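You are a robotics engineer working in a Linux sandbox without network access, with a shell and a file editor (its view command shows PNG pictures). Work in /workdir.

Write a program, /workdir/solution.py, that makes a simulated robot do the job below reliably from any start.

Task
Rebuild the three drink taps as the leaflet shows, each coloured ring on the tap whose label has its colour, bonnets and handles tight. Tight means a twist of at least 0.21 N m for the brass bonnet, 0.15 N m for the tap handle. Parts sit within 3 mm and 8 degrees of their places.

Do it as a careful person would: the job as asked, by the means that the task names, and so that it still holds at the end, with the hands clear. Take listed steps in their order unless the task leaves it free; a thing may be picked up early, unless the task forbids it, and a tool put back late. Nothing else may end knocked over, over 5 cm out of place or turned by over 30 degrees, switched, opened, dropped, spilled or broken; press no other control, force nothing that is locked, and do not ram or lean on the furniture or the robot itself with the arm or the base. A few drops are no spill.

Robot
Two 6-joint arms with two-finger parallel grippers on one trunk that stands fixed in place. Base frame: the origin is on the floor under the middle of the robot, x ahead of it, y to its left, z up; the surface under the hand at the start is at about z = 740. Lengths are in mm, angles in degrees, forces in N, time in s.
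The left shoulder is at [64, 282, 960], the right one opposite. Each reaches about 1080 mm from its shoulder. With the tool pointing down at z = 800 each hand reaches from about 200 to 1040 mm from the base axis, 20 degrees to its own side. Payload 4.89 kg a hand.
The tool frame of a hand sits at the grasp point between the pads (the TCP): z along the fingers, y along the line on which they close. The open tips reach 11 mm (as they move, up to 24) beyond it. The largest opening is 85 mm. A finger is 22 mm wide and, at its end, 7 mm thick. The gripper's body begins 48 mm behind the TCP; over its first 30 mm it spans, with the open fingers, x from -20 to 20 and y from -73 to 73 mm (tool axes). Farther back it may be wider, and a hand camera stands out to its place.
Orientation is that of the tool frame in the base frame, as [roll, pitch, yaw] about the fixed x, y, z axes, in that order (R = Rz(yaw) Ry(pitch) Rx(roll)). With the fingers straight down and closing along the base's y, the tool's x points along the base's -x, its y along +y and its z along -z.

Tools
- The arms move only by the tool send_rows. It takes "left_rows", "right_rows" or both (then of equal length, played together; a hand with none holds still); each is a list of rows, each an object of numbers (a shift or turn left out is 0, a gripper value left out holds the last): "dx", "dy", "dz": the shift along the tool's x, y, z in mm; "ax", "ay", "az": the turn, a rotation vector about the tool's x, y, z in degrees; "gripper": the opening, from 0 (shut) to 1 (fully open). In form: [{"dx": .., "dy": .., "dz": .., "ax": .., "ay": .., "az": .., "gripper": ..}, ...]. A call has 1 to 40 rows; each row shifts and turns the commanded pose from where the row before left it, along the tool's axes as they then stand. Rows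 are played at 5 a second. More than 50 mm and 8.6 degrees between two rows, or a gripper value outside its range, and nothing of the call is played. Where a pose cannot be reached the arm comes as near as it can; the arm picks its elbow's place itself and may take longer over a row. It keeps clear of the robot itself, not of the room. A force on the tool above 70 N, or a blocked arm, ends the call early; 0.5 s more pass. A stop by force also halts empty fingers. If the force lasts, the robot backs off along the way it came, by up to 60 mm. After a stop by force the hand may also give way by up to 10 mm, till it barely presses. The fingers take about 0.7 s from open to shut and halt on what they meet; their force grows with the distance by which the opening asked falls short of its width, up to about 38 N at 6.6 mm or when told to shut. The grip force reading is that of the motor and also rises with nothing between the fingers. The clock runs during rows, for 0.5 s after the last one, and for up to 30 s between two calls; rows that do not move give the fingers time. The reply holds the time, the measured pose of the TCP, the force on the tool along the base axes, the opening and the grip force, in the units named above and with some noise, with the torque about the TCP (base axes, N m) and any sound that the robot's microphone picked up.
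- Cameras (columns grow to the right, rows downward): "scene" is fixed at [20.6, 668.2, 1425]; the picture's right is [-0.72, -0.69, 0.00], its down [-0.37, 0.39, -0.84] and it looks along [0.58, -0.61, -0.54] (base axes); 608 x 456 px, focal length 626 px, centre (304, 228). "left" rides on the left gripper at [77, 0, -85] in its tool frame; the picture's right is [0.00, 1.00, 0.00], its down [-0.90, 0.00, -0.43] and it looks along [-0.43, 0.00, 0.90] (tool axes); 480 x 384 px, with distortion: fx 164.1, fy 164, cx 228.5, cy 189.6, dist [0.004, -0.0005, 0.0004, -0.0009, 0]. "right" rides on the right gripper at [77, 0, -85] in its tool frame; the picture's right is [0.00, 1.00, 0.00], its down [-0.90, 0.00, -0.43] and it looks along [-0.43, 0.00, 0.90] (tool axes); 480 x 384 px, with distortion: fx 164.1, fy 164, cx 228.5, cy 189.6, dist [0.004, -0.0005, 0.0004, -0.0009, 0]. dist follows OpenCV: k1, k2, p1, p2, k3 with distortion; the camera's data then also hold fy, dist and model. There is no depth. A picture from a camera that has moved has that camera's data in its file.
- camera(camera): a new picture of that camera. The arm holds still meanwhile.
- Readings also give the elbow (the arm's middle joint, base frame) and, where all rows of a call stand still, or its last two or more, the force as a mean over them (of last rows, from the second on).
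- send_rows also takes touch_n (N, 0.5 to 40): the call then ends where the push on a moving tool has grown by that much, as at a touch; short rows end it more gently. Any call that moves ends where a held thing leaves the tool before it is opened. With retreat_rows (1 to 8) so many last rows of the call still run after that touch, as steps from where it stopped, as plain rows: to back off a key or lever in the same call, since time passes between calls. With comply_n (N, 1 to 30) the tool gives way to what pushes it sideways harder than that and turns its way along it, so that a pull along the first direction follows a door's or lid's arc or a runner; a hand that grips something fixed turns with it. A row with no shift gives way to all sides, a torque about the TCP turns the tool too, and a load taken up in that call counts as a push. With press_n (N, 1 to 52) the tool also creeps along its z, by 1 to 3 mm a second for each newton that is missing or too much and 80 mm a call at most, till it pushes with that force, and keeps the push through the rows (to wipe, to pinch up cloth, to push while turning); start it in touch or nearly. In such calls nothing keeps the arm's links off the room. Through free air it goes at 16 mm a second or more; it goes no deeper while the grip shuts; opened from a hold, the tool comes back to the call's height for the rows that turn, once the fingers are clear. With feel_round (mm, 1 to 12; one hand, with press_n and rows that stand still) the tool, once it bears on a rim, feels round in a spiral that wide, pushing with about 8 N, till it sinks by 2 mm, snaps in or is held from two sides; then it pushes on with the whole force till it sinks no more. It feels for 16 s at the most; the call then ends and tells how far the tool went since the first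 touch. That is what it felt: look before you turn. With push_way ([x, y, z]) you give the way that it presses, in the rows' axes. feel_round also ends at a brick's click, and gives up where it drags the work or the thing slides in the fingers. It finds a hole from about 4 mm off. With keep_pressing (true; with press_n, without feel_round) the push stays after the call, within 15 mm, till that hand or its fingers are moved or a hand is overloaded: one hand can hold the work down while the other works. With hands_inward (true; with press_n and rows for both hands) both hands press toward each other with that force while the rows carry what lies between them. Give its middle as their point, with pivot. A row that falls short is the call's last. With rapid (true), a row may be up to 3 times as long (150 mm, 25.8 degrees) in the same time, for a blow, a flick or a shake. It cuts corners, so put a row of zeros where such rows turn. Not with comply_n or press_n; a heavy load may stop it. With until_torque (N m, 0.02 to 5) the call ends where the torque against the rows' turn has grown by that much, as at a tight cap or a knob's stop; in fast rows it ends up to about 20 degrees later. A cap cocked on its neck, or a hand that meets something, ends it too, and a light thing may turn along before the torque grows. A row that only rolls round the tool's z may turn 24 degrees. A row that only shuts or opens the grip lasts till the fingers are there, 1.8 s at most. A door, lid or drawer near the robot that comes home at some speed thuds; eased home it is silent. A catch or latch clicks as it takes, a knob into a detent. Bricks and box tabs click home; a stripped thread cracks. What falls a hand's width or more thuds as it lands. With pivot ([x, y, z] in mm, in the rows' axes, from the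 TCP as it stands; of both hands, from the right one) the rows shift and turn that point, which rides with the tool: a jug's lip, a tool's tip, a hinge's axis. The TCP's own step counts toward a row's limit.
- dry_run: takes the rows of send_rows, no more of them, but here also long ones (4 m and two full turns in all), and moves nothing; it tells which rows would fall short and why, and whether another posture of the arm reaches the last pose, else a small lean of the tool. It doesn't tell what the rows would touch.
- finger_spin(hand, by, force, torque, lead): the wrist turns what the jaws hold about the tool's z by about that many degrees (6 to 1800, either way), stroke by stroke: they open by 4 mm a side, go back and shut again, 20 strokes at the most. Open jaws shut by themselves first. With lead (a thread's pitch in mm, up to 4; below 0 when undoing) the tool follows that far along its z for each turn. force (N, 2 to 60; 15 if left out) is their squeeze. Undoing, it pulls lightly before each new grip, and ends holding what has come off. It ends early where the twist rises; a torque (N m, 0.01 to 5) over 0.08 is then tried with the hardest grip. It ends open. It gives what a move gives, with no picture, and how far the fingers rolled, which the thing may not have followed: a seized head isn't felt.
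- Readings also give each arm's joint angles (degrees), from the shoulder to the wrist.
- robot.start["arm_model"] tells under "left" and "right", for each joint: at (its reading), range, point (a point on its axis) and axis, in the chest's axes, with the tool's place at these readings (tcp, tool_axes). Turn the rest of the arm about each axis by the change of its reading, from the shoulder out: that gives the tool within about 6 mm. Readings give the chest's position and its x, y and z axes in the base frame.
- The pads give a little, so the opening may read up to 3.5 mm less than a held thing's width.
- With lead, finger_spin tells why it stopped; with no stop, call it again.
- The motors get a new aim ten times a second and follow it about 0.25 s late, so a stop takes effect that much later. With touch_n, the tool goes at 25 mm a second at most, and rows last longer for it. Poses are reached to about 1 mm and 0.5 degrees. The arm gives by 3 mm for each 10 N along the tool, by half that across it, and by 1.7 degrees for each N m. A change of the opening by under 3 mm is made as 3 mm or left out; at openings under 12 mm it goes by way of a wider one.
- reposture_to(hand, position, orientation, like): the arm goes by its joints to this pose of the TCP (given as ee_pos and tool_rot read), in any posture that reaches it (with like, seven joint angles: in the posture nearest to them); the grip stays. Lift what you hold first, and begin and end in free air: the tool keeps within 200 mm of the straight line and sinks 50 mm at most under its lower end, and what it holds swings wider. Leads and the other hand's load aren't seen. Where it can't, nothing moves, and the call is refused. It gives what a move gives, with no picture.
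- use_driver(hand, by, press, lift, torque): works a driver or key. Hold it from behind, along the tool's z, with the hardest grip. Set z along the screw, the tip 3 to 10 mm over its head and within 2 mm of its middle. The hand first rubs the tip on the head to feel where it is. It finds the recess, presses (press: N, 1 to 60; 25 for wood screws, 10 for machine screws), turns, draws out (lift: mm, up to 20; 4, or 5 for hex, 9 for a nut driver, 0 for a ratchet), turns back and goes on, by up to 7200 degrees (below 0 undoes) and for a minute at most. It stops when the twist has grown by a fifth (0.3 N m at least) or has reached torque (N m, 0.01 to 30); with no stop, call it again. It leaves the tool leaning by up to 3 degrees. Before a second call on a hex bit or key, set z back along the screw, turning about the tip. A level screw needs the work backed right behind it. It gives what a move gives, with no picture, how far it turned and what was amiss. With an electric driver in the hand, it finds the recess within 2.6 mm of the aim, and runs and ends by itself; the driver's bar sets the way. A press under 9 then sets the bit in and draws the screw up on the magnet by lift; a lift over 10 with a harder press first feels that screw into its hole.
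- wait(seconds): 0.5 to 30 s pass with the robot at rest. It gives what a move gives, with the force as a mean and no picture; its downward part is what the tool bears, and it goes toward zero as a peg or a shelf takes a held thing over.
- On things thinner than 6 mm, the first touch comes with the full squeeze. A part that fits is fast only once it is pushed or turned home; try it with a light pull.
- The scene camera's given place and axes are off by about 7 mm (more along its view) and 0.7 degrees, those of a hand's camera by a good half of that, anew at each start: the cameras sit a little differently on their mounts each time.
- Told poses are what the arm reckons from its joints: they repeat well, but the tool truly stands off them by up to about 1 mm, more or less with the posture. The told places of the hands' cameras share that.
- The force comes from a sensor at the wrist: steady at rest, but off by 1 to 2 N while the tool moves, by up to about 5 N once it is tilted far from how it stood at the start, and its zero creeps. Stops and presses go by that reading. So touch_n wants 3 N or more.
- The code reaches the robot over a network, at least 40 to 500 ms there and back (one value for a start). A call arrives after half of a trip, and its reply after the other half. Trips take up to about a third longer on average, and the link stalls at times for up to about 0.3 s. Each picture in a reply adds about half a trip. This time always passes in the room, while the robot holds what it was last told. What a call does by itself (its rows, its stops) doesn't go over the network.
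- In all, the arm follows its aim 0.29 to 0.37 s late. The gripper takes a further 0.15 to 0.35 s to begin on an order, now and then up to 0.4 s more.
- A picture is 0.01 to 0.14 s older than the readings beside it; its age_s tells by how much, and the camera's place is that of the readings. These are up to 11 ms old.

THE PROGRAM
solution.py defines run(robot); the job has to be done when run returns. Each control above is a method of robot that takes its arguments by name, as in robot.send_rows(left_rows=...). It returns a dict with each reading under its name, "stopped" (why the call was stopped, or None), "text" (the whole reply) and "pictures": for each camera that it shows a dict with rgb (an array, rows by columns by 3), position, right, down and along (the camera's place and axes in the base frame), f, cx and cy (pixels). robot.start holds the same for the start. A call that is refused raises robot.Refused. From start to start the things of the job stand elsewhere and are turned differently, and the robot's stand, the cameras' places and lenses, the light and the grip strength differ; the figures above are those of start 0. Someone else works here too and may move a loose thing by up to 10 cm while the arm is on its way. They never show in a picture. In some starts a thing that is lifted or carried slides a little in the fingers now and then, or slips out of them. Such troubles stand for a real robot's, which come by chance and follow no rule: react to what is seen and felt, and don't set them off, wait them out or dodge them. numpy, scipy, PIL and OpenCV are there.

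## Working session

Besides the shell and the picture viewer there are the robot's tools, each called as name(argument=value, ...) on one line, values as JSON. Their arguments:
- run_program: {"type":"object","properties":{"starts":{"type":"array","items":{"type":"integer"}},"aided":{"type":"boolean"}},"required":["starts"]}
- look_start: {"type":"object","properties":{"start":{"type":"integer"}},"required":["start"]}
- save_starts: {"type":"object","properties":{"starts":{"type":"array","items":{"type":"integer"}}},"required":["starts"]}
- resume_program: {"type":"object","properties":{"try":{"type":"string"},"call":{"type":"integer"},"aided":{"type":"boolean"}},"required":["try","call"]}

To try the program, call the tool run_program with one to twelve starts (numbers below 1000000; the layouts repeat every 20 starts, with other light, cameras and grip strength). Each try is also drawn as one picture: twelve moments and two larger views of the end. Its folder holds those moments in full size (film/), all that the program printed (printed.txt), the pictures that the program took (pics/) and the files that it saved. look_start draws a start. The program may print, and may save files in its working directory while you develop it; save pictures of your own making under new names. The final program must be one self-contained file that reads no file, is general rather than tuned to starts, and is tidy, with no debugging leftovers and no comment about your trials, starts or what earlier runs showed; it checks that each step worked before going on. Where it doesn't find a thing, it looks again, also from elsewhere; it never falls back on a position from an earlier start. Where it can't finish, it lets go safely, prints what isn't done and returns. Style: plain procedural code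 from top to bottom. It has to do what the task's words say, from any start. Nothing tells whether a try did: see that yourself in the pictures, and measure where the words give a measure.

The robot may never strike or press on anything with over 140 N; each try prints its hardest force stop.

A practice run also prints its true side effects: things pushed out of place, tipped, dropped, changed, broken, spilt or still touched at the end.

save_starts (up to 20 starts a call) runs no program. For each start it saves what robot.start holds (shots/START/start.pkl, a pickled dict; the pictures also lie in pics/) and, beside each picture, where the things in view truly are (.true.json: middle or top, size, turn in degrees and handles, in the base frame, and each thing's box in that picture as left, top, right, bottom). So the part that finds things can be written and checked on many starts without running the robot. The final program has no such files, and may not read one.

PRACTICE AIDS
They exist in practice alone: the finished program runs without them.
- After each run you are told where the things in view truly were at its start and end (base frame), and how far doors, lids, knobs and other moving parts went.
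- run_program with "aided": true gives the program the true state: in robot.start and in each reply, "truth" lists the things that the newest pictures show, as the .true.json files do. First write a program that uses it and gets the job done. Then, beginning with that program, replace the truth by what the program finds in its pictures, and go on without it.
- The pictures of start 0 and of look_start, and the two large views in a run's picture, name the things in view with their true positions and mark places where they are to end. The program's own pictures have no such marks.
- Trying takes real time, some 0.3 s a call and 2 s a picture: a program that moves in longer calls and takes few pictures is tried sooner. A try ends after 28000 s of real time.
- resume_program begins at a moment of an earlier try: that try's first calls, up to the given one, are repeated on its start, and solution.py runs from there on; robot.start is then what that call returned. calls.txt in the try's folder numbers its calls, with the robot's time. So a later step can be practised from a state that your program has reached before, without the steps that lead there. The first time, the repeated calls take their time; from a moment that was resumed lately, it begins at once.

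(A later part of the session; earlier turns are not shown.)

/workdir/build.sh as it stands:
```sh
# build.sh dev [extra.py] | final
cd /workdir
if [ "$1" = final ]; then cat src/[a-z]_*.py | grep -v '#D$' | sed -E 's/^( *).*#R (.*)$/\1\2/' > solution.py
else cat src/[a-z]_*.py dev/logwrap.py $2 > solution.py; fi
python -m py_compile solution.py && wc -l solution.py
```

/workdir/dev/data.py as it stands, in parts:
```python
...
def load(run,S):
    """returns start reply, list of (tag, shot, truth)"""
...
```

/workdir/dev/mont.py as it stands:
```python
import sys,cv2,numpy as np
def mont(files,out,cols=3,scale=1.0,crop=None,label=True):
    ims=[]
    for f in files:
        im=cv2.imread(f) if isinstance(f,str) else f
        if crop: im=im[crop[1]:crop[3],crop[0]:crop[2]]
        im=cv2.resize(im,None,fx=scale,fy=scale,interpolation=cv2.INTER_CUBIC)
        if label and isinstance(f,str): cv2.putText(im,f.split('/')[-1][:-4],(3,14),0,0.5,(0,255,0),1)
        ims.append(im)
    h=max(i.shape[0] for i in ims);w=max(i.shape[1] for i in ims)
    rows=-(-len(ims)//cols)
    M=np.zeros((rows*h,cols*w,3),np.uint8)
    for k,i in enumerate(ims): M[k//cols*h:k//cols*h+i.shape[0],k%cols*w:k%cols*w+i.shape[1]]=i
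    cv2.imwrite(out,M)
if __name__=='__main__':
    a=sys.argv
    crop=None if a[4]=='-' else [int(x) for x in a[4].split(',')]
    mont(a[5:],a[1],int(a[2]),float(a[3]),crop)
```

run_program(starts=[510,511,512,513,514,515,516,517,518,519])

```text
start 510: the program ran to its end; ended at 1053 s after 516 calls; force stops 0; side effects: none; picture: runs/044_start510/film.png
truly, at the start (base frame, mm): tap head middle [670.0, 90.0, 796.0], turned -90.0 degrees; tap lever middle [664.0, 285.0, 777.0], turned -86.0 degrees; nylon bush middle [677.0, -97.0, 744.0], turned 70.0 degrees; blue ring middle [602.0, -319.0, 747.0], turned 172.0 degrees; tap lever middle [724.0, 289.0, 777.0], turned -86.0 degrees; nylon bush middle [795.0, 187.0, 744.0], turned -19.0 degrees; red ring middle [545.0, -92.0, 747.0], turned 33.0 degrees; tap lever middle [784.0, 293.0, 777.0], turned -86.0 degrees; nylon bush middle [476.0, 33.0, 744.0], turned -161.0 degrees; yellow ring middle [450.0, 80.0, 747.0], turned -107.0 degrees; brass bonnet middle [538.0, -293.0, 750.0], turned 75.0 degrees; tap handle middle [660.0, 345.0, 810.0], turned 94.0 degrees; brass bonnet middle [561.0, -205.0, 750.0], turned 61.0 degrees; tap handle middle [720.0, 349.0, 810.0], turned 94.0 degrees; brass bonnet middle [720.0, -190.0, 750.0], turned -93.0 degrees; tap handle middle [780.0, 353.0, 810.0], turned 94.0 degrees
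truly, at the end (base frame, mm): tap head middle [667.0, 90.0, 796.0], turned -90.0 degrees; blue ring middle [647.0, 180.0, 872.0], turned 178.0 degrees; red ring middle [647.0, 90.0, 872.0], turned 34.0 degrees; yellow ring middle [646.0, 0.0, 872.0], turned -100.0 degrees; brass bonnet middle [647.0, 90.0, 854.0], turned 68.0 degrees; tap handle middle [648.0, 180.0, 925.0], turned -33.0 degrees; brass bonnet middle [648.0, 180.0, 854.0], turned 39.0 degrees; tap handle middle [647.0, 90.0, 925.0], turned -33.0 degrees; brass bonnet middle [647.0, 0.0, 854.0], turned -95.0 degrees; tap handle middle [646.0, 0.0, 925.0], turned -43.0 degrees

start 511: the program ran to its end; ended at 1154 s after 614 calls; force stops 0; side effects: none; picture: runs/044_start511/film.png
truly, at the start (base frame, mm): tap head middle [733.0, 110.0, 796.0], turned -100.0 degrees; tap lever middle [617.0, 321.0, 777.0], turned -59.0 degrees; nylon bush middle [568.0, 230.0, 744.0], turned 70.0 degrees; blue ring middle [648.0, -146.0, 747.0], turned 60.0 degrees; tap lever middle [668.0, 353.0, 777.0], turned -59.0 degrees; nylon bush middle [702.0, -163.0, 744.0], turned 166.0 degrees; red ring middle [655.0, -202.0, 747.0], turned 133.0 degrees; tap lever middle [719.0, 384.0, 777.0], turned -59.0 degrees; nylon bush middle [529.0, -187.0, 744.0], turned 47.0 degrees; yellow ring middle [580.0, 10.0, 747.0], turned 114.0 degrees; brass bonnet middle [800.0, -89.0, 750.0], turned 113.0 degrees; tap handle middle [585.0, 372.0, 810.0], turned 121.0 degrees; brass bonnet middle [804.0, -246.0, 750.0], turned -109.0 degrees; tap handle middle [636.0, 404.0, 810.0], turned 121.0 degrees; brass bonnet middle [524.0, 29.0, 750.0], turned 34.0 degrees; tap handle middle [688.0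, 435.0, 810.0], turned 121.0 degrees
truly, at the end (base frame, mm): tap head middle [732.0, 111.0, 796.0], turned -100.0 degrees; blue ring middle [729.0, 202.0, 872.0], turned 95.0 degrees; red ring middle [712.0, 114.0, 872.0], turned 133.0 degrees; yellow ring middle [696.0, 25.0, 872.0], turned 116.0 degrees; brass bonnet middle [713.0, 114.0, 854.0], turned 103.0 degrees; tap handle middle [729.0, 203.0, 925.0], turned -47.0 degrees; brass bonnet middle [697.0, 26.0, 854.0], turned -128.0 degrees; tap handle middle [713.0, 114.0, 925.0], turned -54.0 degrees; brass bonnet middle [729.0, 203.0, 854.0], turned 26.0 degrees; tap handle middle [697.0, 26.0, 925.0], turned -48.0 degrees; catch cup middle [615.0, 660.0, 769.0], turned -90.0 degrees; drying rack middle [652.0, 378.0, 758.0], turned -59.0 degrees

start 512: the program ran to its end; ended at 1094 s after 538 calls; force stops 0; side effects: none; picture: runs/044_start512/film.png
truly, at the start (base frame, mm): tap head middle [516.0, 8.0, 796.0], turned 168.0 degrees; tap lever middle [606.0, 255.0, 777.0], turned -56.0 degrees; nylon bush middle [716.0, -104.0, 744.0], turned 148.0 degrees; blue ring middle [394.0, -269.0, 747.0], turned 23.0 degrees; tap lever middle [656.0, 289.0, 777.0], turned -56.0 degrees; nylon bush middle [445.0, -223.0, 744.0], turned 57.0 degrees; red ring middle [736.0, -38.0, 747.0], turned -167.0 degrees; tap lever middle [705.0, 323.0, 777.0], turned -56.0 degrees; nylon bush middle [708.0, 129.0, 744.0], turned 96.0 degrees; yellow ring middle [663.0, -196.0, 747.0], turned 162.0 degrees; brass bonnet middle [602.0, -221.0, 750.0], turned -174.0 degrees; tap handle middle [573.0, 305.0, 810.0], turned 124.0 degrees; brass bonnet middle [671.0, -287.0, 750.0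], turned -140.0 degrees; tap handle middle [622.0, 338.0, 810.0], turned 124.0 degrees; brass bonnet middle [468.0, -291.0, 750.0], turned -88.0 degrees; tap handle middle [672.0, 372.0, 810.0], turned 124.0 degrees
truly, at the end (base frame, mm): tap head middle [517.0, 9.0, 796.0], turned 168.0 degrees; blue ring middle [608.0, 9.0, 872.0], turned 25.0 degrees; red ring middle [521.0, 28.0, 872.0], turned 140.0 degrees; yellow ring middle [433.0, 47.0, 872.0], turned 160.0 degrees; brass bonnet middle [521.0, 28.0, 854.0], turned -159.0 degrees; tap handle middle [608.0, 9.0, 925.0], turned -129.0 degrees; brass bonnet middle [433.0, 47.0, 854.0], turned -150.0 degrees; tap handle middle [521.0, 28.0, 925.0], turned -132.0 degrees; brass bonnet middle [609.0, 9.0, 854.0], turned -96.0 degrees; tap handle middle [433.0, 47.0, 925.0], turned -143.0 degrees

start 513: the program ran to its end; ended at 1199 s after 634 calls; force stops 0; side effects: none; picture: runs/044_start513/film.png
truly, at the start (base frame, mm): tap head middle [768.0, 44.0, 796.0], turned -87.0 degrees; tap lever middle [612.0, 252.0, 777.0], turned -71.0 degrees; nylon bush middle [631.0, -1.0, 744.0], turned -14.0 degrees; blue ring middle [698.0, -175.0, 747.0], turned 66.0 degrees; tap lever middle [669.0, 271.0, 777.0], turned -71.0 degrees; nylon bush middle [497.0, -57.0, 744.0], turned 16.0 degrees; red ring middle [475.0, -168.0, 747.0], turned -68.0 degrees; tap lever middle [726.0, 290.0, 777.0], turned -71.0 degrees; nylon bush middle [829.0, -284.0, 744.0], turned 96.0 degrees; yellow ring middle [642.0, -348.0, 747.0], turned 175.0 degrees; brass bonnet middle [679.0, -296.0, 750.0], turned 66.0 degrees; tap handle middle [593.0, 309.0, 810.0], turned 109.0 degrees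; brass bonnet middle [776.0, -181.0, 750.0], turned -144.0 degrees; tap handle middle [650.0, 328.0, 810.0], turned 109.0 degrees; brass bonnet middle [753.0, -286.0, 750.0], turned 166.0 degrees; tap handle middle [706.0, 347.0, 810.0], turned 109.0 degrees
truly, at the end (base frame, mm): tap head middle [768.0, 44.0, 796.0], turned -87.0 degrees; blue ring middle [742.0, 133.0, 872.0], turned 70.0 degrees; red ring middle [747.0, 43.0, 872.0], turned -60.0 degrees; yellow ring middle [752.0, -47.0, 872.0], turned 170.0 degrees; brass bonnet middle [748.0, 43.0, 854.0], turned 61.0 degrees; tap handle middle [742.0, 133.0, 925.0], turned -32.0 degrees; brass bonnet middle [743.0, 133.0, 854.0], turned -147.0 degrees; tap handle middle [747.0, 43.0, 925.0], turned -24.0 degrees; brass bonnet middle [752.0, -47.0, 854.0], turned 167.0 degrees; tap handle middle [752.0, -47.0, 925.0], turned -35.0 degrees

start 514: the program ran to its end; ended at 1112 s after 513 calls; force stops 0; side effects: none; picture: runs/044_start514/film.png
truly, at the start (base frame, mm): tap head middle [578.0, 32.0, 796.0], turned -4.0 degrees; tap lever middle [537.0, 236.0, 777.0], turned -70.0 degrees; nylon bush middle [407.0, -164.0, 744.0], turned -129.0 degrees; blue ring middle [467.0, -244.0, 747.0], turned -113.0 degrees; tap lever middle [593.0, 256.0, 777.0], turned -70.0 degrees; nylon bush middle [701.0, -304.0, 744.0], turned -87.0 degrees; red ring middle [660.0, -297.0, 747.0], turned -121.0 degrees; tap lever middle [649.0, 277.0, 777.0], turned -70.0 degrees; nylon bush middle [559.0, -231.0, 744.0], turned 127.0 degrees; yellow ring middle [470.0, -308.0, 747.0], turned 90.0 degrees; brass bonnet middle [632.0, -108.0, 750.0], turned 52.0 degrees; tap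 handle middle [516.0, 292.0, 810.0], turned 110.0 degrees; brass bonnet middle [553.0, -178.0, 750.0], turned -49.0 degrees; tap handle middle [572.0, 313.0, 810.0], turned 110.0 degrees; brass bonnet middle [682.0, -170.0, 750.0], turned 113.0 degrees; tap handle middle [629.0, 333.0, 810.0], turned 110.0 degrees
truly, at the end (base frame, mm): tap head middle [578.0, 32.0, 796.0], turned -4.0 degrees; blue ring middle [486.0, 18.0, 872.0], turned -106.0 degrees; red ring middle [576.0, 12.0, 872.0], turned -121.0 degrees; yellow ring middle [665.0, 5.0, 872.0], turned 91.0 degrees; brass bonnet middle [576.0, 12.0, 854.0], turned 42.0 degrees; tap handle middle [486.0, 19.0, 925.0], turned 46.0 degrees; brass bonnet middle [486.0, 19.0, 854.0], turned -48.0 degrees; tap handle middle [576.0, 12.0, 925.0], turned 60.0 degrees; brass bonnet middle [666.0, 5.0, 854.0], turned 105.0 degrees; tap handle middle [666.0, 5.0, 925.0], turned 48.0 degrees; catch cup middle [515.0, 610.0, 769.0], turned -90.0 degrees; thumb nut middle [515.0, 690.0, 747.0], turned 90.0 degrees; grind collar middle [595.0, 655.0, 755.0], turned 90.0 degrees

start 515: the program ran to its end; ended at 1085 s after 524 calls; force stops 0; side effects: none; picture: runs/044_start515/film.png
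truly, at the start (base frame, mm): tap head middle [614.0, 68.0, 796.0], turned -93.0 degrees; tap lever middle [564.0, 286.0, 777.0], turned -76.0 degrees; nylon bush middle [498.0, 49.0, 744.0], turned 6.0 degrees; blue ring middle [661.0, -375.0, 747.0], turned -162.0 degrees; tap lever middle [623.0, 300.0, 777.0], turned -76.0 degrees; nylon bush middle [370.0, -122.0, 744.0], turned -69.0 degrees; red ring middle [638.0, -180.0, 747.0], turned -87.0 degrees; tap lever middle [681.0, 314.0, 777.0], turned -76.0 degrees; nylon bush middle [501.0, -124.0, 744.0], turned 108.0 degrees; yellow ring middle [426.0, -164.0, 747.0], turned -2.0 degrees; brass bonnet middle [412.0, 18.0, 750.0], turned -145.0 degrees; tap handle middle [550.0, 345.0, 810.0], turned 104.0 degrees; brass bonnet middle [564.0, -115.0, 750.0], turned 82.0 degrees; tap handle middle [609.0, 359.0, 810.0], turned 104.0 degrees; brass bonnet middle [474.0, -342.0, 750.0], turned 118.0 degrees; tap handle middle [667.0, 373.0, 810.0], turned 104.0 degrees
truly, at the end (base frame, mm): tap head middle [613.0, 69.0, 796.0], turned -93.0 degrees; blue ring middle [597.0, 160.0, 872.0], turned -156.0 degrees; red ring middle [593.0, 70.0, 872.0], turned -88.0 degrees; yellow ring middle [589.0, -20.0, 872.0], turned -3.0 degrees; brass bonnet middle [598.0, 160.0, 854.0], turned -140.0 degrees; tap handle middle [597.0, 160.0, 925.0], turned -45.0 degrees; brass bonnet middle [593.0, 70.0, 854.0], turned 9.0 degrees; tap handle middle [593.0, 70.0, 925.0], turned -42.0 degrees; brass bonnet middle [589.0, -20.0, 854.0], turned 113.0 degrees; tap handle middle [589.0, -20.0, 925.0], turned -49.0 degrees; drying rack middle [616.0, 330.0, 758.0], turned -76.0 degrees

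start 516: the program ran to its end; ended at 1159 s after 571 calls; force stops 0; side effects: none; picture: runs/044_start516/film.png
truly, at the start (base frame, mm): tap head middle [685.0, 33.0, 796.0], turned -104.0 degrees; tap lever middle [581.0, 245.0, 777.0], turned -61.0 degrees; nylon bush middle [644.0, -228.0, 744.0], turned 99.0 degrees; blue ring middle [722.0, -170.0, 747.0], turned 22.0 degrees; tap lever middle [634.0, 275.0, 777.0], turned -61.0 degrees; nylon bush middle [839.0, -16.0, 744.0], turned 84.0 degrees; red ring middle [797.0, -162.0, 747.0], turned -44.0 degrees; tap lever middle [686.0, 304.0, 777.0], turned -61.0 degrees; nylon bush middle [564.0, -213.0, 744.0], turned 177.0 degrees; yellow ring middle [528.0, -145.0, 747.0], turned -92.0 degrees; brass bonnet middle [542.0, -12.0, 750.0], turned 179.0 degrees; tap handle middle [552.0, 297.0, 810.0], turned 119.0 degrees; brass bonnet middle [729.0, -237.0, 750.0], turned -25.0 degrees; tap handle middle [604.0, 327.0, 810.0], turned 119.0 degrees; brass bonnet middle [592.0, -163.0, 750.0], turned 90.0 degrees; tap handle middle [656.0, 356.0, 810.0], turned 119.0 degrees
truly, at the end (base frame, mm): tap head middle [685.0, 34.0, 796.0], turned -104.0 degrees; blue ring middle [687.0, 126.0, 872.0], turned 20.0 degrees; red ring middle [666.0, 38.0, 872.0], turned -42.0 degrees; yellow ring middle [644.0, -49.0, 872.0], turned -91.0 degrees; brass bonnet middle [687.0, 126.0, 854.0], turned 173.0 degrees; tap handle middle [687.0, 126.0, 925.0], turned -48.0 degrees; brass bonnet middle [644.0, -49.0, 854.0], turned -37.0 degrees; tap handle middle [666.0, 38.0, 925.0], turned -57.0 degrees; brass bonnet middle [666.0, 38.0, 854.0], turned 91.0 degrees; tap handle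 middle [644.0, -49.0, 925.0], turned -50.0 degrees

start 517: the program ran to its end; ended at 847 s after 388 calls; force stops 0; side effects: none; picture: runs/044_start517/film.png
truly, at the start (base frame, mm): tap head middle [610.0, 47.0, 796.0], turned -98.0 degrees; tap lever middle [657.0, 257.0, 777.0], turned -75.0 degrees; nylon bush middle [735.0, -123.0, 744.0], turned 4.0 degrees; blue ring middle [559.0, -138.0, 747.0], turned -76.0 degrees; tap lever middle [715.0, 273.0, 777.0], turned -75.0 degrees; nylon bush middle [396.0, -277.0, 744.0], turned 15.0 degrees; red ring middle [644.0, -158.0, 747.0], turned -147.0 degrees; tap lever middle [773.0, 289.0, 777.0], turned -75.0 degrees; nylon bush middle [480.0, -237.0, 744.0], turned 120.0 degrees; yellow ring middle [413.0, 74.0, 747.0], turned 78.0 degrees; brass bonnet middle [550.0, -283.0, 750.0], turned 68.0 degrees; tap handle middle [641.0, 315.0, 810.0], turned 105.0 degrees; brass bonnet middle [489.0, 239.0, 750.0], turned -68.0 degrees; tap handle middle [699.0, 331.0, 810.0], turned 105.0 degrees; brass bonnet middle [630.0, -306.0, 750.0], turned 66.0 degrees; tap handle middle [757.0, 347.0, 810.0], turned 105.0 degrees
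truly, at the end (base frame, mm): tap head middle [587.0, 57.0, 796.0], turned -102.0 degrees; tap lever middle [587.0, 149.0, 860.0], turned -103.0 degrees; nylon bush middle [548.0, -27.0, 856.0], turned -1.0 degrees; blue ring middle [559.0, -138.0, 747.0], turned -76.0 degrees; tap lever middle [568.0, 62.0, 861.0], turned -101.0 degrees; red ring middle [644.0, -158.0, 747.0], turned -147.0 degrees; tap lever middle [548.0, -27.0, 861.0], turned -100.0 degrees; nylon bush middle [568.0, 62.0, 856.0], turned 115.0 degrees; yellow ring middle [413.0, 74.0, 747.0], turned 78.0 degrees; brass bonnet middle [567.0, 61.0, 857.0], turned -102.0 degrees; tap handle middle [641.0, 315.0, 810.0], turned 105.0 degrees; brass bonnet middle [587.0, 149.0, 854.0], turned -108.0 degrees; tap handle middle [699.0, 331.0, 810.0], turned 105.0 degrees; brass bonnet middle [630.0, -306.0, 750.0], turned 66.0 degrees; tap handle middle [757.0, 347.0, 810.0], turned 105.0 degrees
Stopped: the bonnet did not go fully home. Not done: bonnet on tap 2, bonnet on tap 3, ring on tap 1, ring on tap 2, ring on tap 3, handle on tap 1, handle on tap 2, handle on tap 3.

start 518: the program ran to its end; ended at 934 s after 509 calls; force stops 0; side effects: none; picture: runs/044_start518/film.png
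truly, at the start (base frame, mm): tap head middle [620.0, 74.0, 796.0], turned -86.0 degrees; tap lever middle [592.0, 345.0, 777.0], turned -68.0 degrees; nylon bush middle [751.0, -269.0, 744.0], turned 47.0 degrees; blue ring middle [742.0, -88.0, 747.0], turned -42.0 degrees; tap lever middle [648.0, 368.0, 777.0], turned -68.0 degrees; nylon bush middle [422.0, -128.0, 744.0], turned -101.0 degrees; red ring middle [472.0, 43.0, 747.0], turned -129.0 degrees; tap lever middle [703.0, 391.0, 777.0], turned -68.0 degrees; nylon bush middle [669.0, -298.0, 744.0], turned 82.0 degrees; yellow ring middle [452.0, -283.0, 747.0], turned 138.0 degrees; brass bonnet middle [544.0, -143.0, 750.0], turned -116.0 degrees; tap handle middle [569.0, 401.0, 810.0], turned 112.0 degrees; brass bonnet middle [470.0, -67.0, 750.0], turned -31.0 degrees; tap handle middle [625.0, 424.0, 810.0], turned 112.0 degrees; brass bonnet middle [385.0, 121.0, 750.0], turned 60.0 degrees; tap handle middle [680.0, 447.0, 810.0], turned 112.0 degrees
truly, at the end (base frame, mm): tap head middle [620.0, 74.0, 796.0], turned -87.0 degrees; blue ring middle [594.0, 163.0, 872.0], turned -160.0 degrees; red ring middle [600.0, 73.0, 872.0], turned -127.0 degrees; yellow ring middle [605.0, -16.0, 872.0], turned 139.0 degrees; brass bonnet middle [605.0, -17.0, 854.0], turned -126.0 degrees; tap handle middle [594.0, 163.0, 925.0], turned -30.0 degrees; brass bonnet middle [600.0, 73.0, 854.0], turned -36.0 degrees; tap handle middle [600.0, 73.0, 925.0], turned -38.0 degrees; brass bonnet middle [595.0, 163.0, 854.0], turned 58.0 degrees; tap handle middle [605.0, -17.0, 925.0], turned -36.0 degrees; drying rack middle [636.0, 396.0, 758.0], turned -68.0 degrees

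start 519: the program ran to its end; ended at 958 s after 512 calls; force stops 0; side effects: none; picture: runs/044_start519/film.png
truly, at the start (base frame, mm): tap head middle [645.0, 147.0, 796.0], turned -93.0 degrees; tap lever middle [596.0, 366.0, 777.0], turned -72.0 degrees; nylon bush middle [596.0, -175.0, 744.0], turned 97.0 degrees; blue ring middle [765.0, 12.0, 747.0], turned -12.0 degrees; tap lever middle [653.0, 385.0, 777.0], turned -72.0 degrees; nylon bush middle [701.0, -59.0, 744.0], turned -36.0 degrees; red ring middle [696.0, -123.0, 747.0], turned 45.0 degrees; tap lever middle [710.0, 403.0, 777.0], turned -72.0 degrees; nylon bush middle [521.0, 47.0, 744.0], turned 79.0 degrees; yellow ring middle [536.0, -179.0, 747.0], turned -24.0 degrees; brass bonnet middle [697.0, -241.0, 750.0], turned -54.0 degrees; tap handle middle [577.0, 424.0, 810.0], turned 108.0 degrees; brass bonnet middle [552.0, -67.0, 750.0], turned 176.0 degrees; tap handle middle [634.0, 442.0, 810.0], turned 108.0 degrees; brass bonnet middle [504.0, 199.0, 750.0], turned -177.0 degrees; tap handle middle [692.0, 460.0, 810.0], turned 108.0 degrees
truly, at the end (base frame, mm): tap head middle [645.0, 147.0, 796.0], turned -93.0 degrees; blue ring middle [628.0, 238.0, 872.0], turned 167.0 degrees; red ring middle [625.0, 148.0, 872.0], turned 50.0 degrees; yellow ring middle [621.0, 59.0, 872.0], turned -25.0 degrees; brass bonnet middle [621.0, 58.0, 854.0], turned -63.0 degrees; tap handle middle [629.0, 238.0, 925.0], turned -38.0 degrees; brass bonnet middle [625.0, 148.0, 854.0], turned 179.0 degrees; tap handle middle [625.0, 148.0, 925.0], turned -42.0 degrees; brass bonnet middle [629.0, 238.0, 854.0], turned 173.0 degrees; tap handle middle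 [621.0, 59.0, 925.0], turned -35.0 degrees; drying rack middle [644.0, 413.0, 758.0], turned -72.0 degrees
```

```bash
cd /workdir; md5sum solution.py; ls runs/044_start517 runs/044_start517/film; ls runs/044_start517/pics | tail -14 | tr '\n' ' '; wc -l runs/044_start517/calls.txt; sed -n '205,390p' runs/044_start517/calls.txt | cut -c1-170 | head -70
```

```text
26c2f0be06e0607e13ad6bcfa71971b8  solution.py
runs/044_start517:
calls.txt
film
film.png
pics
printed.txt
solution.py

runs/044_start517/film:
00_0s.png
01_39s.png
02_60s.png
03_100s.png
04_129s.png
05_182s.png
06_226s.png
07_340s.png
08_423s.png
09_618s.png
10_729s.png
11_847s.png
276_right.json 276_right.png 293_left.json 293_left.png 302_left.json 302_left.png 319_left.json 319_left.png 329_left.json 329_left.png 355_left.json 355_left.png 366_left.json 366_left.png 388 runs/044_start517/calls.txt
205 400.7 s send_rows
206 402.8 s send_rows
207 402.9 s camera
208 404.7 s send_rows
209 406.4 s send_rows
210 407.9 s send_rows
211 409.1 s send_rows
212 410.8 s send_rows
213 413.7 s send_rows
214 414.9 s send_rows
215 416.6 s send_rows
216 418.1 s send_rows
217 419.7 s send_rows
218 419.9 s camera
219 421.7 s send_rows
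220 423.1 s send_rows
221 440.6 s send_rows
222 442.3 s send_rows
223 443.7 s send_rows
224 461.2 s send_rows
225 462.8 s send_rows
226 464.4 s send_rows
227 485.5 s send_rows
228 487.0 s send_rows
229 488.3 s send_rows
230 489.8 s send_rows
231 493.7 s send_rows
232 497.9 s send_rows
233 500.0 s send_rows
234 500.2 s camera
235 502.0 s send_rows
236 503.7 s send_rows
237 505.1 s send_rows
238 506.6 s send_rows
239 507.7 s send_rows
240 509.3 s send_rows
241 511.0 s send_rows
242 513.2 s send_rows
243 514.9 s send_rows
244 516.7 s send_rows
245 518.1 s send_rows
246 520.3 s send_rows
247 524.4 s send_rows
248 529.5 s send_rows
249 532.6 s send_rows
250 532.7 s camera
251 534.5 s send_rows
252 536.1 s send_rows
253 537.8 s send_rows
254 539.1 s send_rows
255 540.8 s send_rows
256 542.4 s send_rows
257 544.1 s send_rows
258 544.2 s camera
259 546.0 s send_rows
260 547.5 s send_rows
261 565.0 s send_rows
262 566.7 s send_rows
263 568.0 s send_rows
264 585.5 s send_rows
265 587.1 s send_rows
266 588.5 s send_rows
267 610.0 s send_rows
268 611.5 s send_rows
269 612.7 s send_rows
270 613.8 s send_rows
271 616.1 s send_rows
272 618.2 s send_rows
273 618.4 s camera
274 620.1 s send_rows
```

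View /workdir/runs/044_start517/film.png

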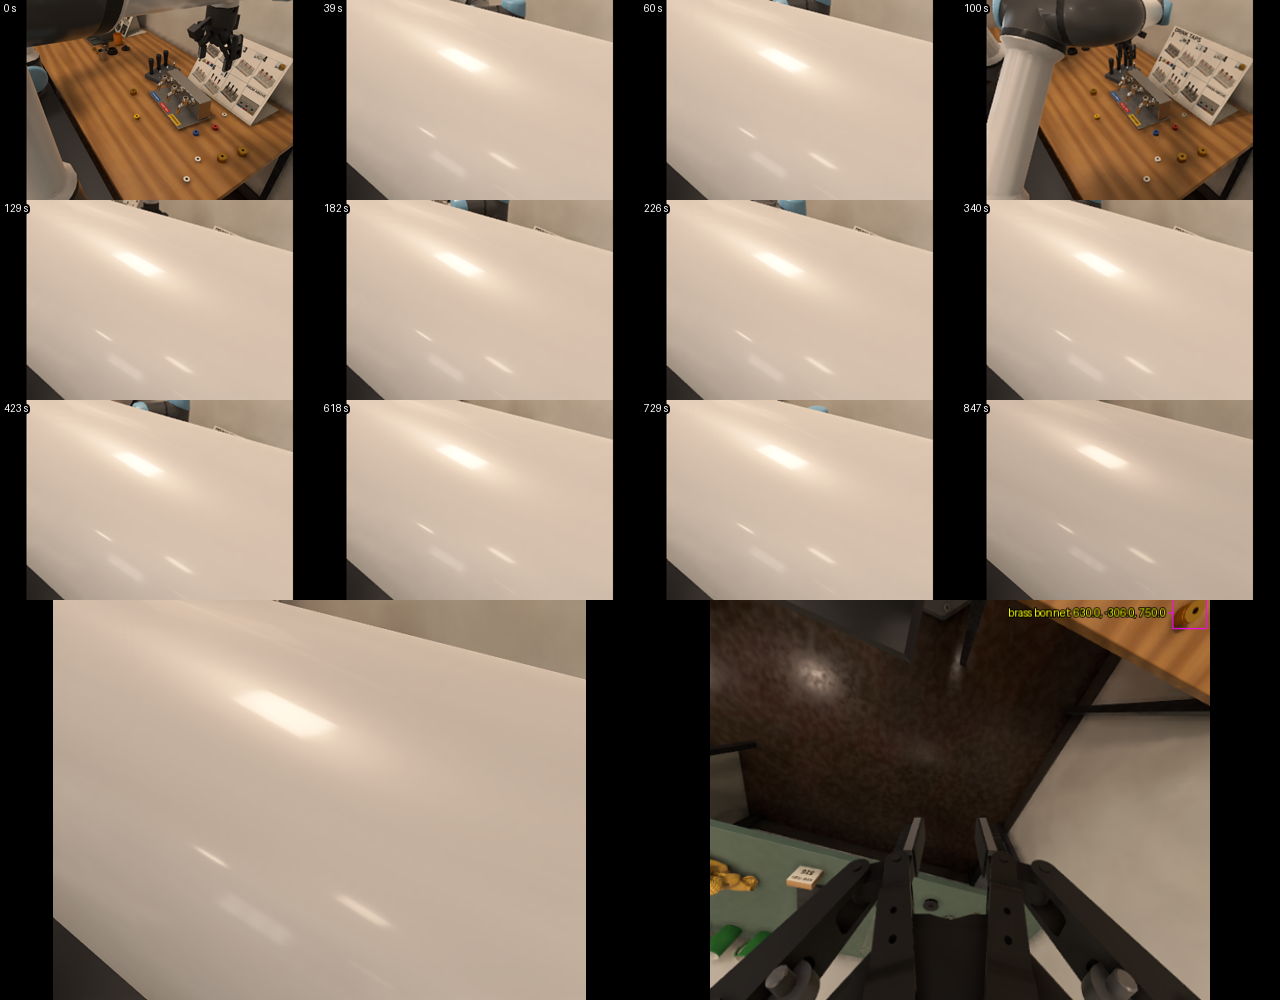

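```bash
cd /workdir && awk '{d=$2-p; p=$2; if(d>8) printf "%s(%.0fs) ", $1, d}' runs/044_start517/calls.txt; echo; python - <<'EOF'
import json,glob,numpy as np
for f in sorted(glob.glob('runs/044_start517/pics/*.json')):
    n=int(f.split('/')[-1][:3])
    if n<90: continue
    j=json.load(open(f)); ax=np.array([j['right'],j['down'],j['along']]).T
    CA=np.array([[0,-0.9028,-0.43],[1,0,0],[0,-0.43,0.9028]])
    tool=ax@CA.T; tcp=np.array(j['position'])-tool@np.array([76.87,0,-85])
    print(f.split('/')[-1][:-5],tcp.round(1).tolist(),round(np.degrees(np.arctan2(-tool[1,0],-tool[0,0]))),end=' | ')
EOF
```

```text
166(17s) 169(18s) 172(17s) 198(18s) 201(14s) 221(18s) 224(18s) 227(21s) 261(18s) 264(18s) 267(22s) 
094_right [587.1, 50.2, 926.0] -98 | 098_right [600.1, 139.4, 925.8] -8 | 104_left [685.2, 379.8, 955.0] 105 | 107_left [656.2, 260.7, 844.9] 105 | 116_left [599.1, 143.4, 933.9] 82 | 128_left [685.3, 378.9, 954.6] 105 | 131_left [713.0, 276.4, 844.8] 105 | 142_left [587.2, 52.9, 935.4] 82 | 145_left [588.0, 47.1, 1019.6] -68 | 147_left [589.9, 49.6, 1020.2] -8 | 150_left [588.7, 53.5, 1019.7] 52 | 153_left [589.2, 53.1, 934.8] 83 | 161_left [685.6, 379.3, 954.9] 105 | 165_left [771.4, 292.1, 845.4] 105 | 175_left [577.6, -35.6, 935.4] 82 | 184_left [396.8, -276.2, 795.4] -9 | 195_left [604.7, 139.1, 919.0] -8 | 222_left [467.8, 155.5, 795.2] -7 | 231_left [604.2, 138.5, 918.5] -8 | 246_left [480.1, -235.7, 795.6] -8 | 257_left [592.1, 50.0, 917.8] -8 | 276_right [730.5, -122.4, 801.1] 23 | 293_left [581.0, -200.0, 796.3] -5 | 302_left [581.0, -40.0, 919.0] -8 | 319_left [488.8, 240.2, 796.7] -6 | 329_left [604.2, 138.5, 918.9] -8 | 355_left [544.1, -281.8, 798.3] -7 | 366_left [591.1, 49.8, 918.2] -8 | 
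```

```bash
cd /workdir && head -3 runs/044_start517/calls.txt; grep camera runs/044_start517/calls.txt | awk '{printf "%s@%s ", $1, $2}'; echo; cat runs/044_start517/pics/195_left.json | tr -d ' \n' | cut -c1-700; echo; python - <<'EOF'
import sys; sys.path.insert(0,'dev')
import cv2
from mont import mont
ims=[]
for n in (116,142,153,175,195,231,257,302,329,366):
    im=cv2.imread(f'runs/044_start517/pics/{n}_left.png')[60:330,90:370]; im=cv2.resize(im,None,fx=1.3,fy=1.3,interpolation=cv2.INTER_CUBIC); cv2.putText(im,str(n),(3,14),0,0.5,(0,255,0),1); ims.append(im)
mont(ims,'/workdir/v/a.png',4)
EOF
```

```text
1 3.8 s send_rows
2 5.9 s send_rows
3 6.1 s camera
3@6.1 5@9.1 7@12.0 9@14.8 11@17.8 13@20.9 15@26.8 17@29.7 19@32.6 21@35.6 24@39.0 28@43.6 32@48.7 36@53.7 40@58.8 44@63.7 47@71.9 51@82.0 53@84.9 55@87.9 57@90.8 60@94.2 64@98.9 68@103.8 72@108.6 76@113.9 80@119.0 84@129.6 87@133.9 94@144.7 104@161.9 107@165.7 116@181.9 119@186.7 121@189.2 123@191.8 126@195.9 133@208.8 136@212.6 145@229.4 153@243.8 163@260.8 186@343.6 195@356.0 207@402.9 218@419.9 234@500.2 250@532.7 258@544.2 273@618.4 283@633.0 307@698.5 318@717.6 
{"position":[528.3,149.4,1003.8],"right":[0.1353,0.9908,0.0014],"down":[0.8933,-0.1225,0.4324],"along":[0.4286,-0.0572,-0.9017],"f":164.1,"cx":228.5,"cy":189.6,"fy":164.0,"dist":[0.004,-0.0005,0.0004,-0.0009,0],"model":"radial","age_s":0.017}
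```

View /workdir/v/a.png

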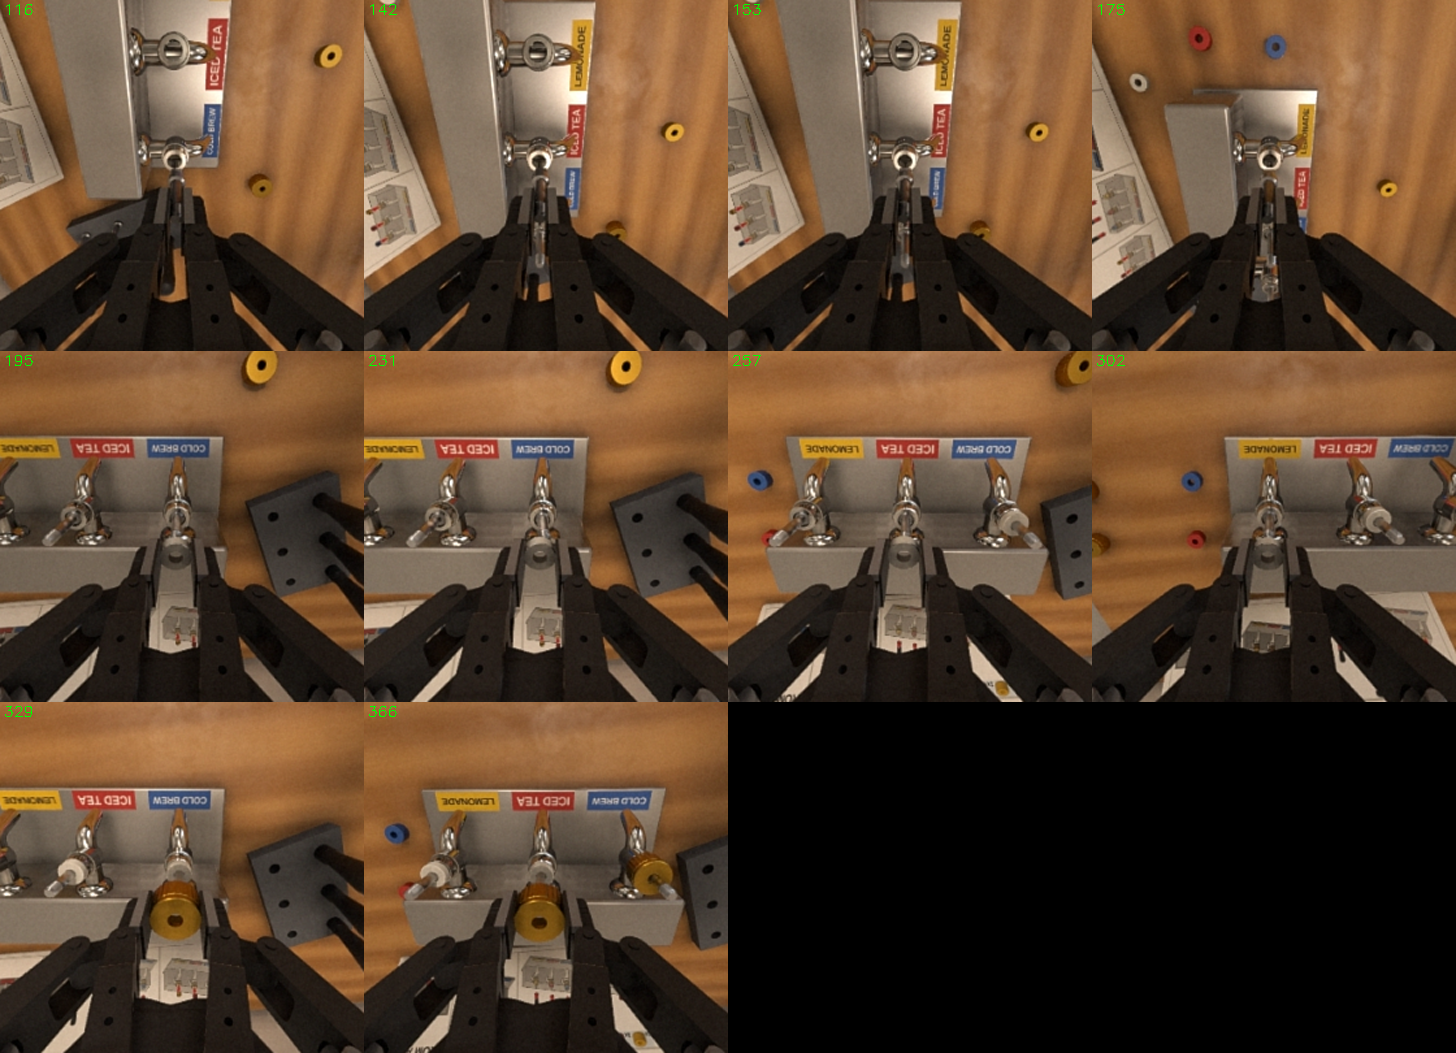

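```bash
cd /workdir && awk '$1>=283{d=$2-p; printf "%s(%.1f) ", $1, d} {p=$2}' runs/044_start517/calls.txt; echo; sh build.sh dev
```

```text
283(0.2) 284(1.8) 285(4.1) 286(2.4) 287(1.9) 288(5.1) 289(1.6) 290(7.3) 291(1.5) 292(5.3) 293(1.7) 294(5.1) 295(2.0) 296(5.2) 297(2.4) 298(4.4) 299(1.4) 300(1.5) 301(1.5) 302(1.6) 303(1.3) 304(1.1) 305(3.1) 306(2.0) 307(0.2) 308(1.8) 309(1.8) 310(2.4) 311(1.2) 312(2.5) 313(3.1) 314(1.2) 315(1.7) 316(1.5) 317(1.7) 318(0.2) 319(1.8) 320(4.1) 321(4.0) 322(1.9) 323(5.2) 324(1.7) 325(4.6) 326(2.4) 327(5.3) 328(1.6) 329(1.2) 330(1.1) 331(1.7) 332(1.2) 333(1.7) 334(1.3) 335(1.6) 336(1.4) 337(1.6) 338(1.3) 339(1.6) 340(1.3) 341(1.6) 342(1.4) 343(1.6) 344(1.3) 345(1.8) 346(1.5) 347(1.6) 348(1.4) 349(1.7) 350(1.3) 351(1.9) 352(1.5) 353(1.8) 354(1.4) 355(1.5) 356(1.5) 357(1.5) 358(1.5) 359(1.4) 360(1.5) 361(1.5) 362(1.6) 363(1.4) 364(1.5) 365(1.5) 366(1.4) 367(1.5) 368(1.4) 369(1.5) 370(1.4) 371(1.5) 372(1.4) 373(1.5) 374(1.5) 375(1.5) 376(1.4) 377(1.5) 378(1.4) 379(1.5) 380(1.5) 381(1.5) 382(1.5) 383(1.8) 384(5.3) 385(1.9) 386(2.0) 387(1.7) 388(3.8) 
1429 solution.py
```

run_program(starts=[517], aided=true)

```text
start 517: the program ran to its end; ended at 1266 s after 607 calls; force stops 0; side effects: none; picture: runs/045_start517/film.png
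truly, at the start (base frame, mm): tap head middle [610.0, 47.0, 796.0], turned -98.0 degrees; tap lever middle [657.0, 257.0, 777.0], turned -75.0 degrees; nylon bush middle [735.0, -123.0, 744.0], turned 4.0 degrees; blue ring middle [559.0, -138.0, 747.0], turned -76.0 degrees; tap lever middle [715.0, 273.0, 777.0], turned -75.0 degrees; nylon bush middle [396.0, -277.0, 744.0], turned 15.0 degrees; red ring middle [644.0, -158.0, 747.0], turned -147.0 degrees; tap lever middle [773.0, 289.0, 777.0], turned -75.0 degrees; nylon bush middle [480.0, -237.0, 744.0], turned 120.0 degrees; yellow ring middle [413.0, 74.0, 747.0], turned 78.0 degrees; brass bonnet middle [550.0, -283.0, 750.0], turned 68.0 degrees; tap handle middle [641.0, 315.0, 810.0], turned 105.0 degrees; brass bonnet middle [489.0, 239.0, 750.0], turned -68.0 degrees; tap handle middle [699.0, 331.0, 810.0], turned 105.0 degrees; brass bonnet middle [630.0, -306.0, 750.0], turned 66.0 degrees; tap handle middle [757.0, 347.0, 810.0], turned 105.0 degrees
truly, at the end (base frame, mm): tap head middle [607.0, 47.0, 796.0], turned -100.0 degrees; blue ring middle [602.0, 140.0, 872.0], turned -130.0 degrees; red ring middle [587.0, 50.0, 872.0], turned 136.0 degrees; yellow ring middle [572.0, -38.0, 872.0], turned 74.0 degrees; brass bonnet middle [587.0, 51.0, 854.0], turned 67.0 degrees; tap handle middle [602.0, 139.0, 925.0], turned -47.0 degrees; brass bonnet middle [602.0, 139.0, 854.0], turned -109.0 degrees; tap handle middle [587.0, 51.0, 925.0], turned -49.0 degrees; brass bonnet middle [572.0, -38.0, 854.0], turned 58.0 degrees; tap handle middle [572.0, -38.0, 925.0], turned -41.0 degrees
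```

```bash
cd /workdir; cp v/solution_044.py solution.py; md5sum solution.py; grep -E "==|head|calib|lowered|felt|in hand|stroke|ODD|curve|turned|missed" runs/045_start517/log.txt | sed -E 's/^\[[0-9]+\|([0-9]+)\|[0-9]+s\]/\1/; s/ +/ /g' | cut -c1-150 | awk '/== blue ring/{exit} {print}'
```

```text
26c2f0be06e0607e13ad6bcfa71971b8  solution.py
14 rough {'head': ([590., 45., 261.]), 'rack': ([705., 295., 104.]), 'leaflet': ([780., -25., -2.])}
46 calibrated [587.29 50.02 262.26] 0.8085480093676815 [ -0.08 -0.12 -0.01 3.09 -0.28 -10.81]
47 rough {'head': ([590., 50., 261.]), 'rack': ([705., 300., 104.]), 'leaflet': ([775., -25., -2.])}
87 right calibrated [590.16 50.2 262.25] 0.8173076923076923 [-0.43 -0.54 -0.12 0.18 -0.77 -4.56]
88 == lever 0
106 head 0 0.89 [2.15 0.1 ]
114 head again [589.21 49.93 262.31] 0.9487179487179487
119 head 0 0.85 [0.25 0.04]
122 lowered [0.05 0.28 1.1 ] [-0.1, -0.8, 0.4] stopped in row 16 (left hand): the force
125 == lever 1
144 head 1 0.87 [ 0.52 -0.03]
147 lowered [ 0.29 -0.33 0.9 ] [-0.6, -0.8, 0.9] stopped in row 16 (left hand): the force
150 == lever 2
169 head 2 0.92 [ 0.29 -0.26]
172 lowered [ 0.02 -0.03 1. ] [-0.4, -0.7, 1.1] stopped in row 16 (left hand): the force
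175 == bush 0
195 head 0 0.95 [ 0.35 -0.57]
196 in hand 0.39 0.75 [-2.25 -0.27]
199 lowered [ 0.47 -0.44 39.4 ] [-1.3, -0.7, 0.6] stopped in row 4 (left hand): the force 
201 felt 3 [ 0.47 -2.74 39.3 ] [-0.2, 1.1, 6.0] 
204 lowered [-0.43 -0.74 39.4 ] [-0.6, -0.1, 0.7] stopped in row 3 (left hand): the force 
206 felt 4 [ 1.17 -1.64 39.2 ] [-1.3, 0.8, 5.8] 
209 lowered [-0.13 -0.14 39.3 ] [-0.3, 0.2, 1.0] stopped in row 3 (left hand): the force 
211 felt 6 [-2.33 5.06 35.6 ] [-0.9, -1.7, -0.7] 
213 lowered [-1.03 3.86 26.5 ] [-0.6, -0.9, -0.6] stopped in row 6 (left hand): the force 
215 ODD put back
224 == bush 0
242 head 0 0.9 [-0.24 0.63]
243 in hand 0.39 0.71 [-2.39 -0.16]
246 lowered [-0.83 -0.25 1.2 ] [-1.1, -0.1, 0.7] stopped in row 17 (left hand): the force
249 == bush 1
271 head 1 0.99 [-0.36 -0.58]
272 in hand 0.43 0.79 [-2.58 -0.38]
275 lowered [-0.69 0.45 0.4 ] [-0.5, 0.2, 0.4] stopped in row 17 (left hand): the force
278 == bush 2
316 head 2 0.95 [0.05 0.74]
317 in hand 0.38 0.85 [-2.03 -0.16]
320 lowered [-0.07 -0.3 39.5 ] [-0.6, -0.3, 0.3] stopped in row 4 (left hand): the force 
322 felt 3 [-0.17 -2.8 39.4 ] [-0.1, 0.6, 4.1] 
325 lowered [ 0.23 -0.7 39.6 ] [-0.3, 0.2, 1.4] stopped in row 3 (left hand): the force 
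327 felt 4 [ 0.33 -0.1 0.2 ] [-1.0, -0.2, 0.7] stopped in row 5 (left hand): it sank and bears again, or is
330 == bonnet 0
350 head 0 0.97 [-0.15 -0.34]
351 in hand 0.87 0.9 [-1.12 -0.11]
354 lowered [-0.08 -0.41 0.2 ] [-0.6, 0.5, -0.4] stopped in row 17 (left hand): the force
356 stroke 7 [ 0.93 -0.36 874.8 ] -162 [-0.7, -0.1, 2.4] 
361 stroke 15 [ 0.13 -0.46 868.7 ] -177 [0.1, -3.7, 1.9] 
366 stroke 15 [ 0.33 -0.46 865.9 ] -177 [0.7, -3.9, 2.2] 
371 stroke 15 [ 1.63 -0.16 862.6 ] -147 [0.1, -0.5, -1.2] stopped in row 15 (left hand): the torqu
375 curve [0.22 0.38 0.48]
376 turned 1122
379 == bonnet 1
401 head 1 0.9 [-0.84 -0.23]
402 in hand 0.86 0.81 [ 0.09 -0.18]
405 lowered [-1.18 0.25 -0.9 ] [-1.1, -0.3, 0.3] stopped in row 17 (left hand): the force
407 stroke 8 [ 3.93 -0.54 874.6 ] -184 [13.0, -2.8, 1.2] 
412 stroke 15 [ -1.17 4.66 869.2 ] 117 [-0.2, -0.3, 0.0] stopped in row 3 (left hand): the torque
413 ODD binds
416 stroke 14 [ 3.43 4.96 868.9 ] 61 [-0.2, -1.7, 0.1] stopped in row 5 (left hand): the torque
417 ODD binds
420 stroke 14 [ 5.63 -0.84 868.6 ] -16 [-0.8, 0.6, -0.1] stopped in row 8 (left hand): the torque
421 ODD binds
424 stroke 13 [ -0.07 -2.24 868.3 ] -169 [-18.2, -2.2, 5.3] 
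429 stroke 15 [ 4.73 -1.04 868.2 ] -185 [-3.3, -5.0, 2.0] 
434 stroke 15 [ 2.83 -1.04 865.6 ] -127 [-0.2, -4.5, 0.0] stopped in row 14 (left hand): the torqu
438 curve [0.2 0.38 0.41]
439 turned 1101
442 == bonnet 2
478 head 2 0.91 [ 1.18 -0.17]
479 in hand 0.85 0.79 [ 0.22 -0.3 ]
482 lowered [-0.21 -0.08 -1.2 ] [-0.4, -0.7, 0.6] stopped in row 17 (left hand): the force
484 stroke 8 [ 3.77 -0.85 874.2 ] -184 [11.9, -4.2, 0.5] 
489 stroke 15 [ -8.03 0.55 867. ] -192 [-12.7, 2.8, 4.5] 
494 stroke 15 [ 6.87 -1.15 867.1 ] -192 [9.6, -6.6, 0.0] 
499 stroke 15 [ -6.23 -2.75 864. ] -105 [0.2, 1.9, -0.1] stopped in row 12 (left hand): the torqu
508 curve [0.37 0.38 0.37 0.32 0.18 0.27 0.36 0.48]
509 turned 1108
```

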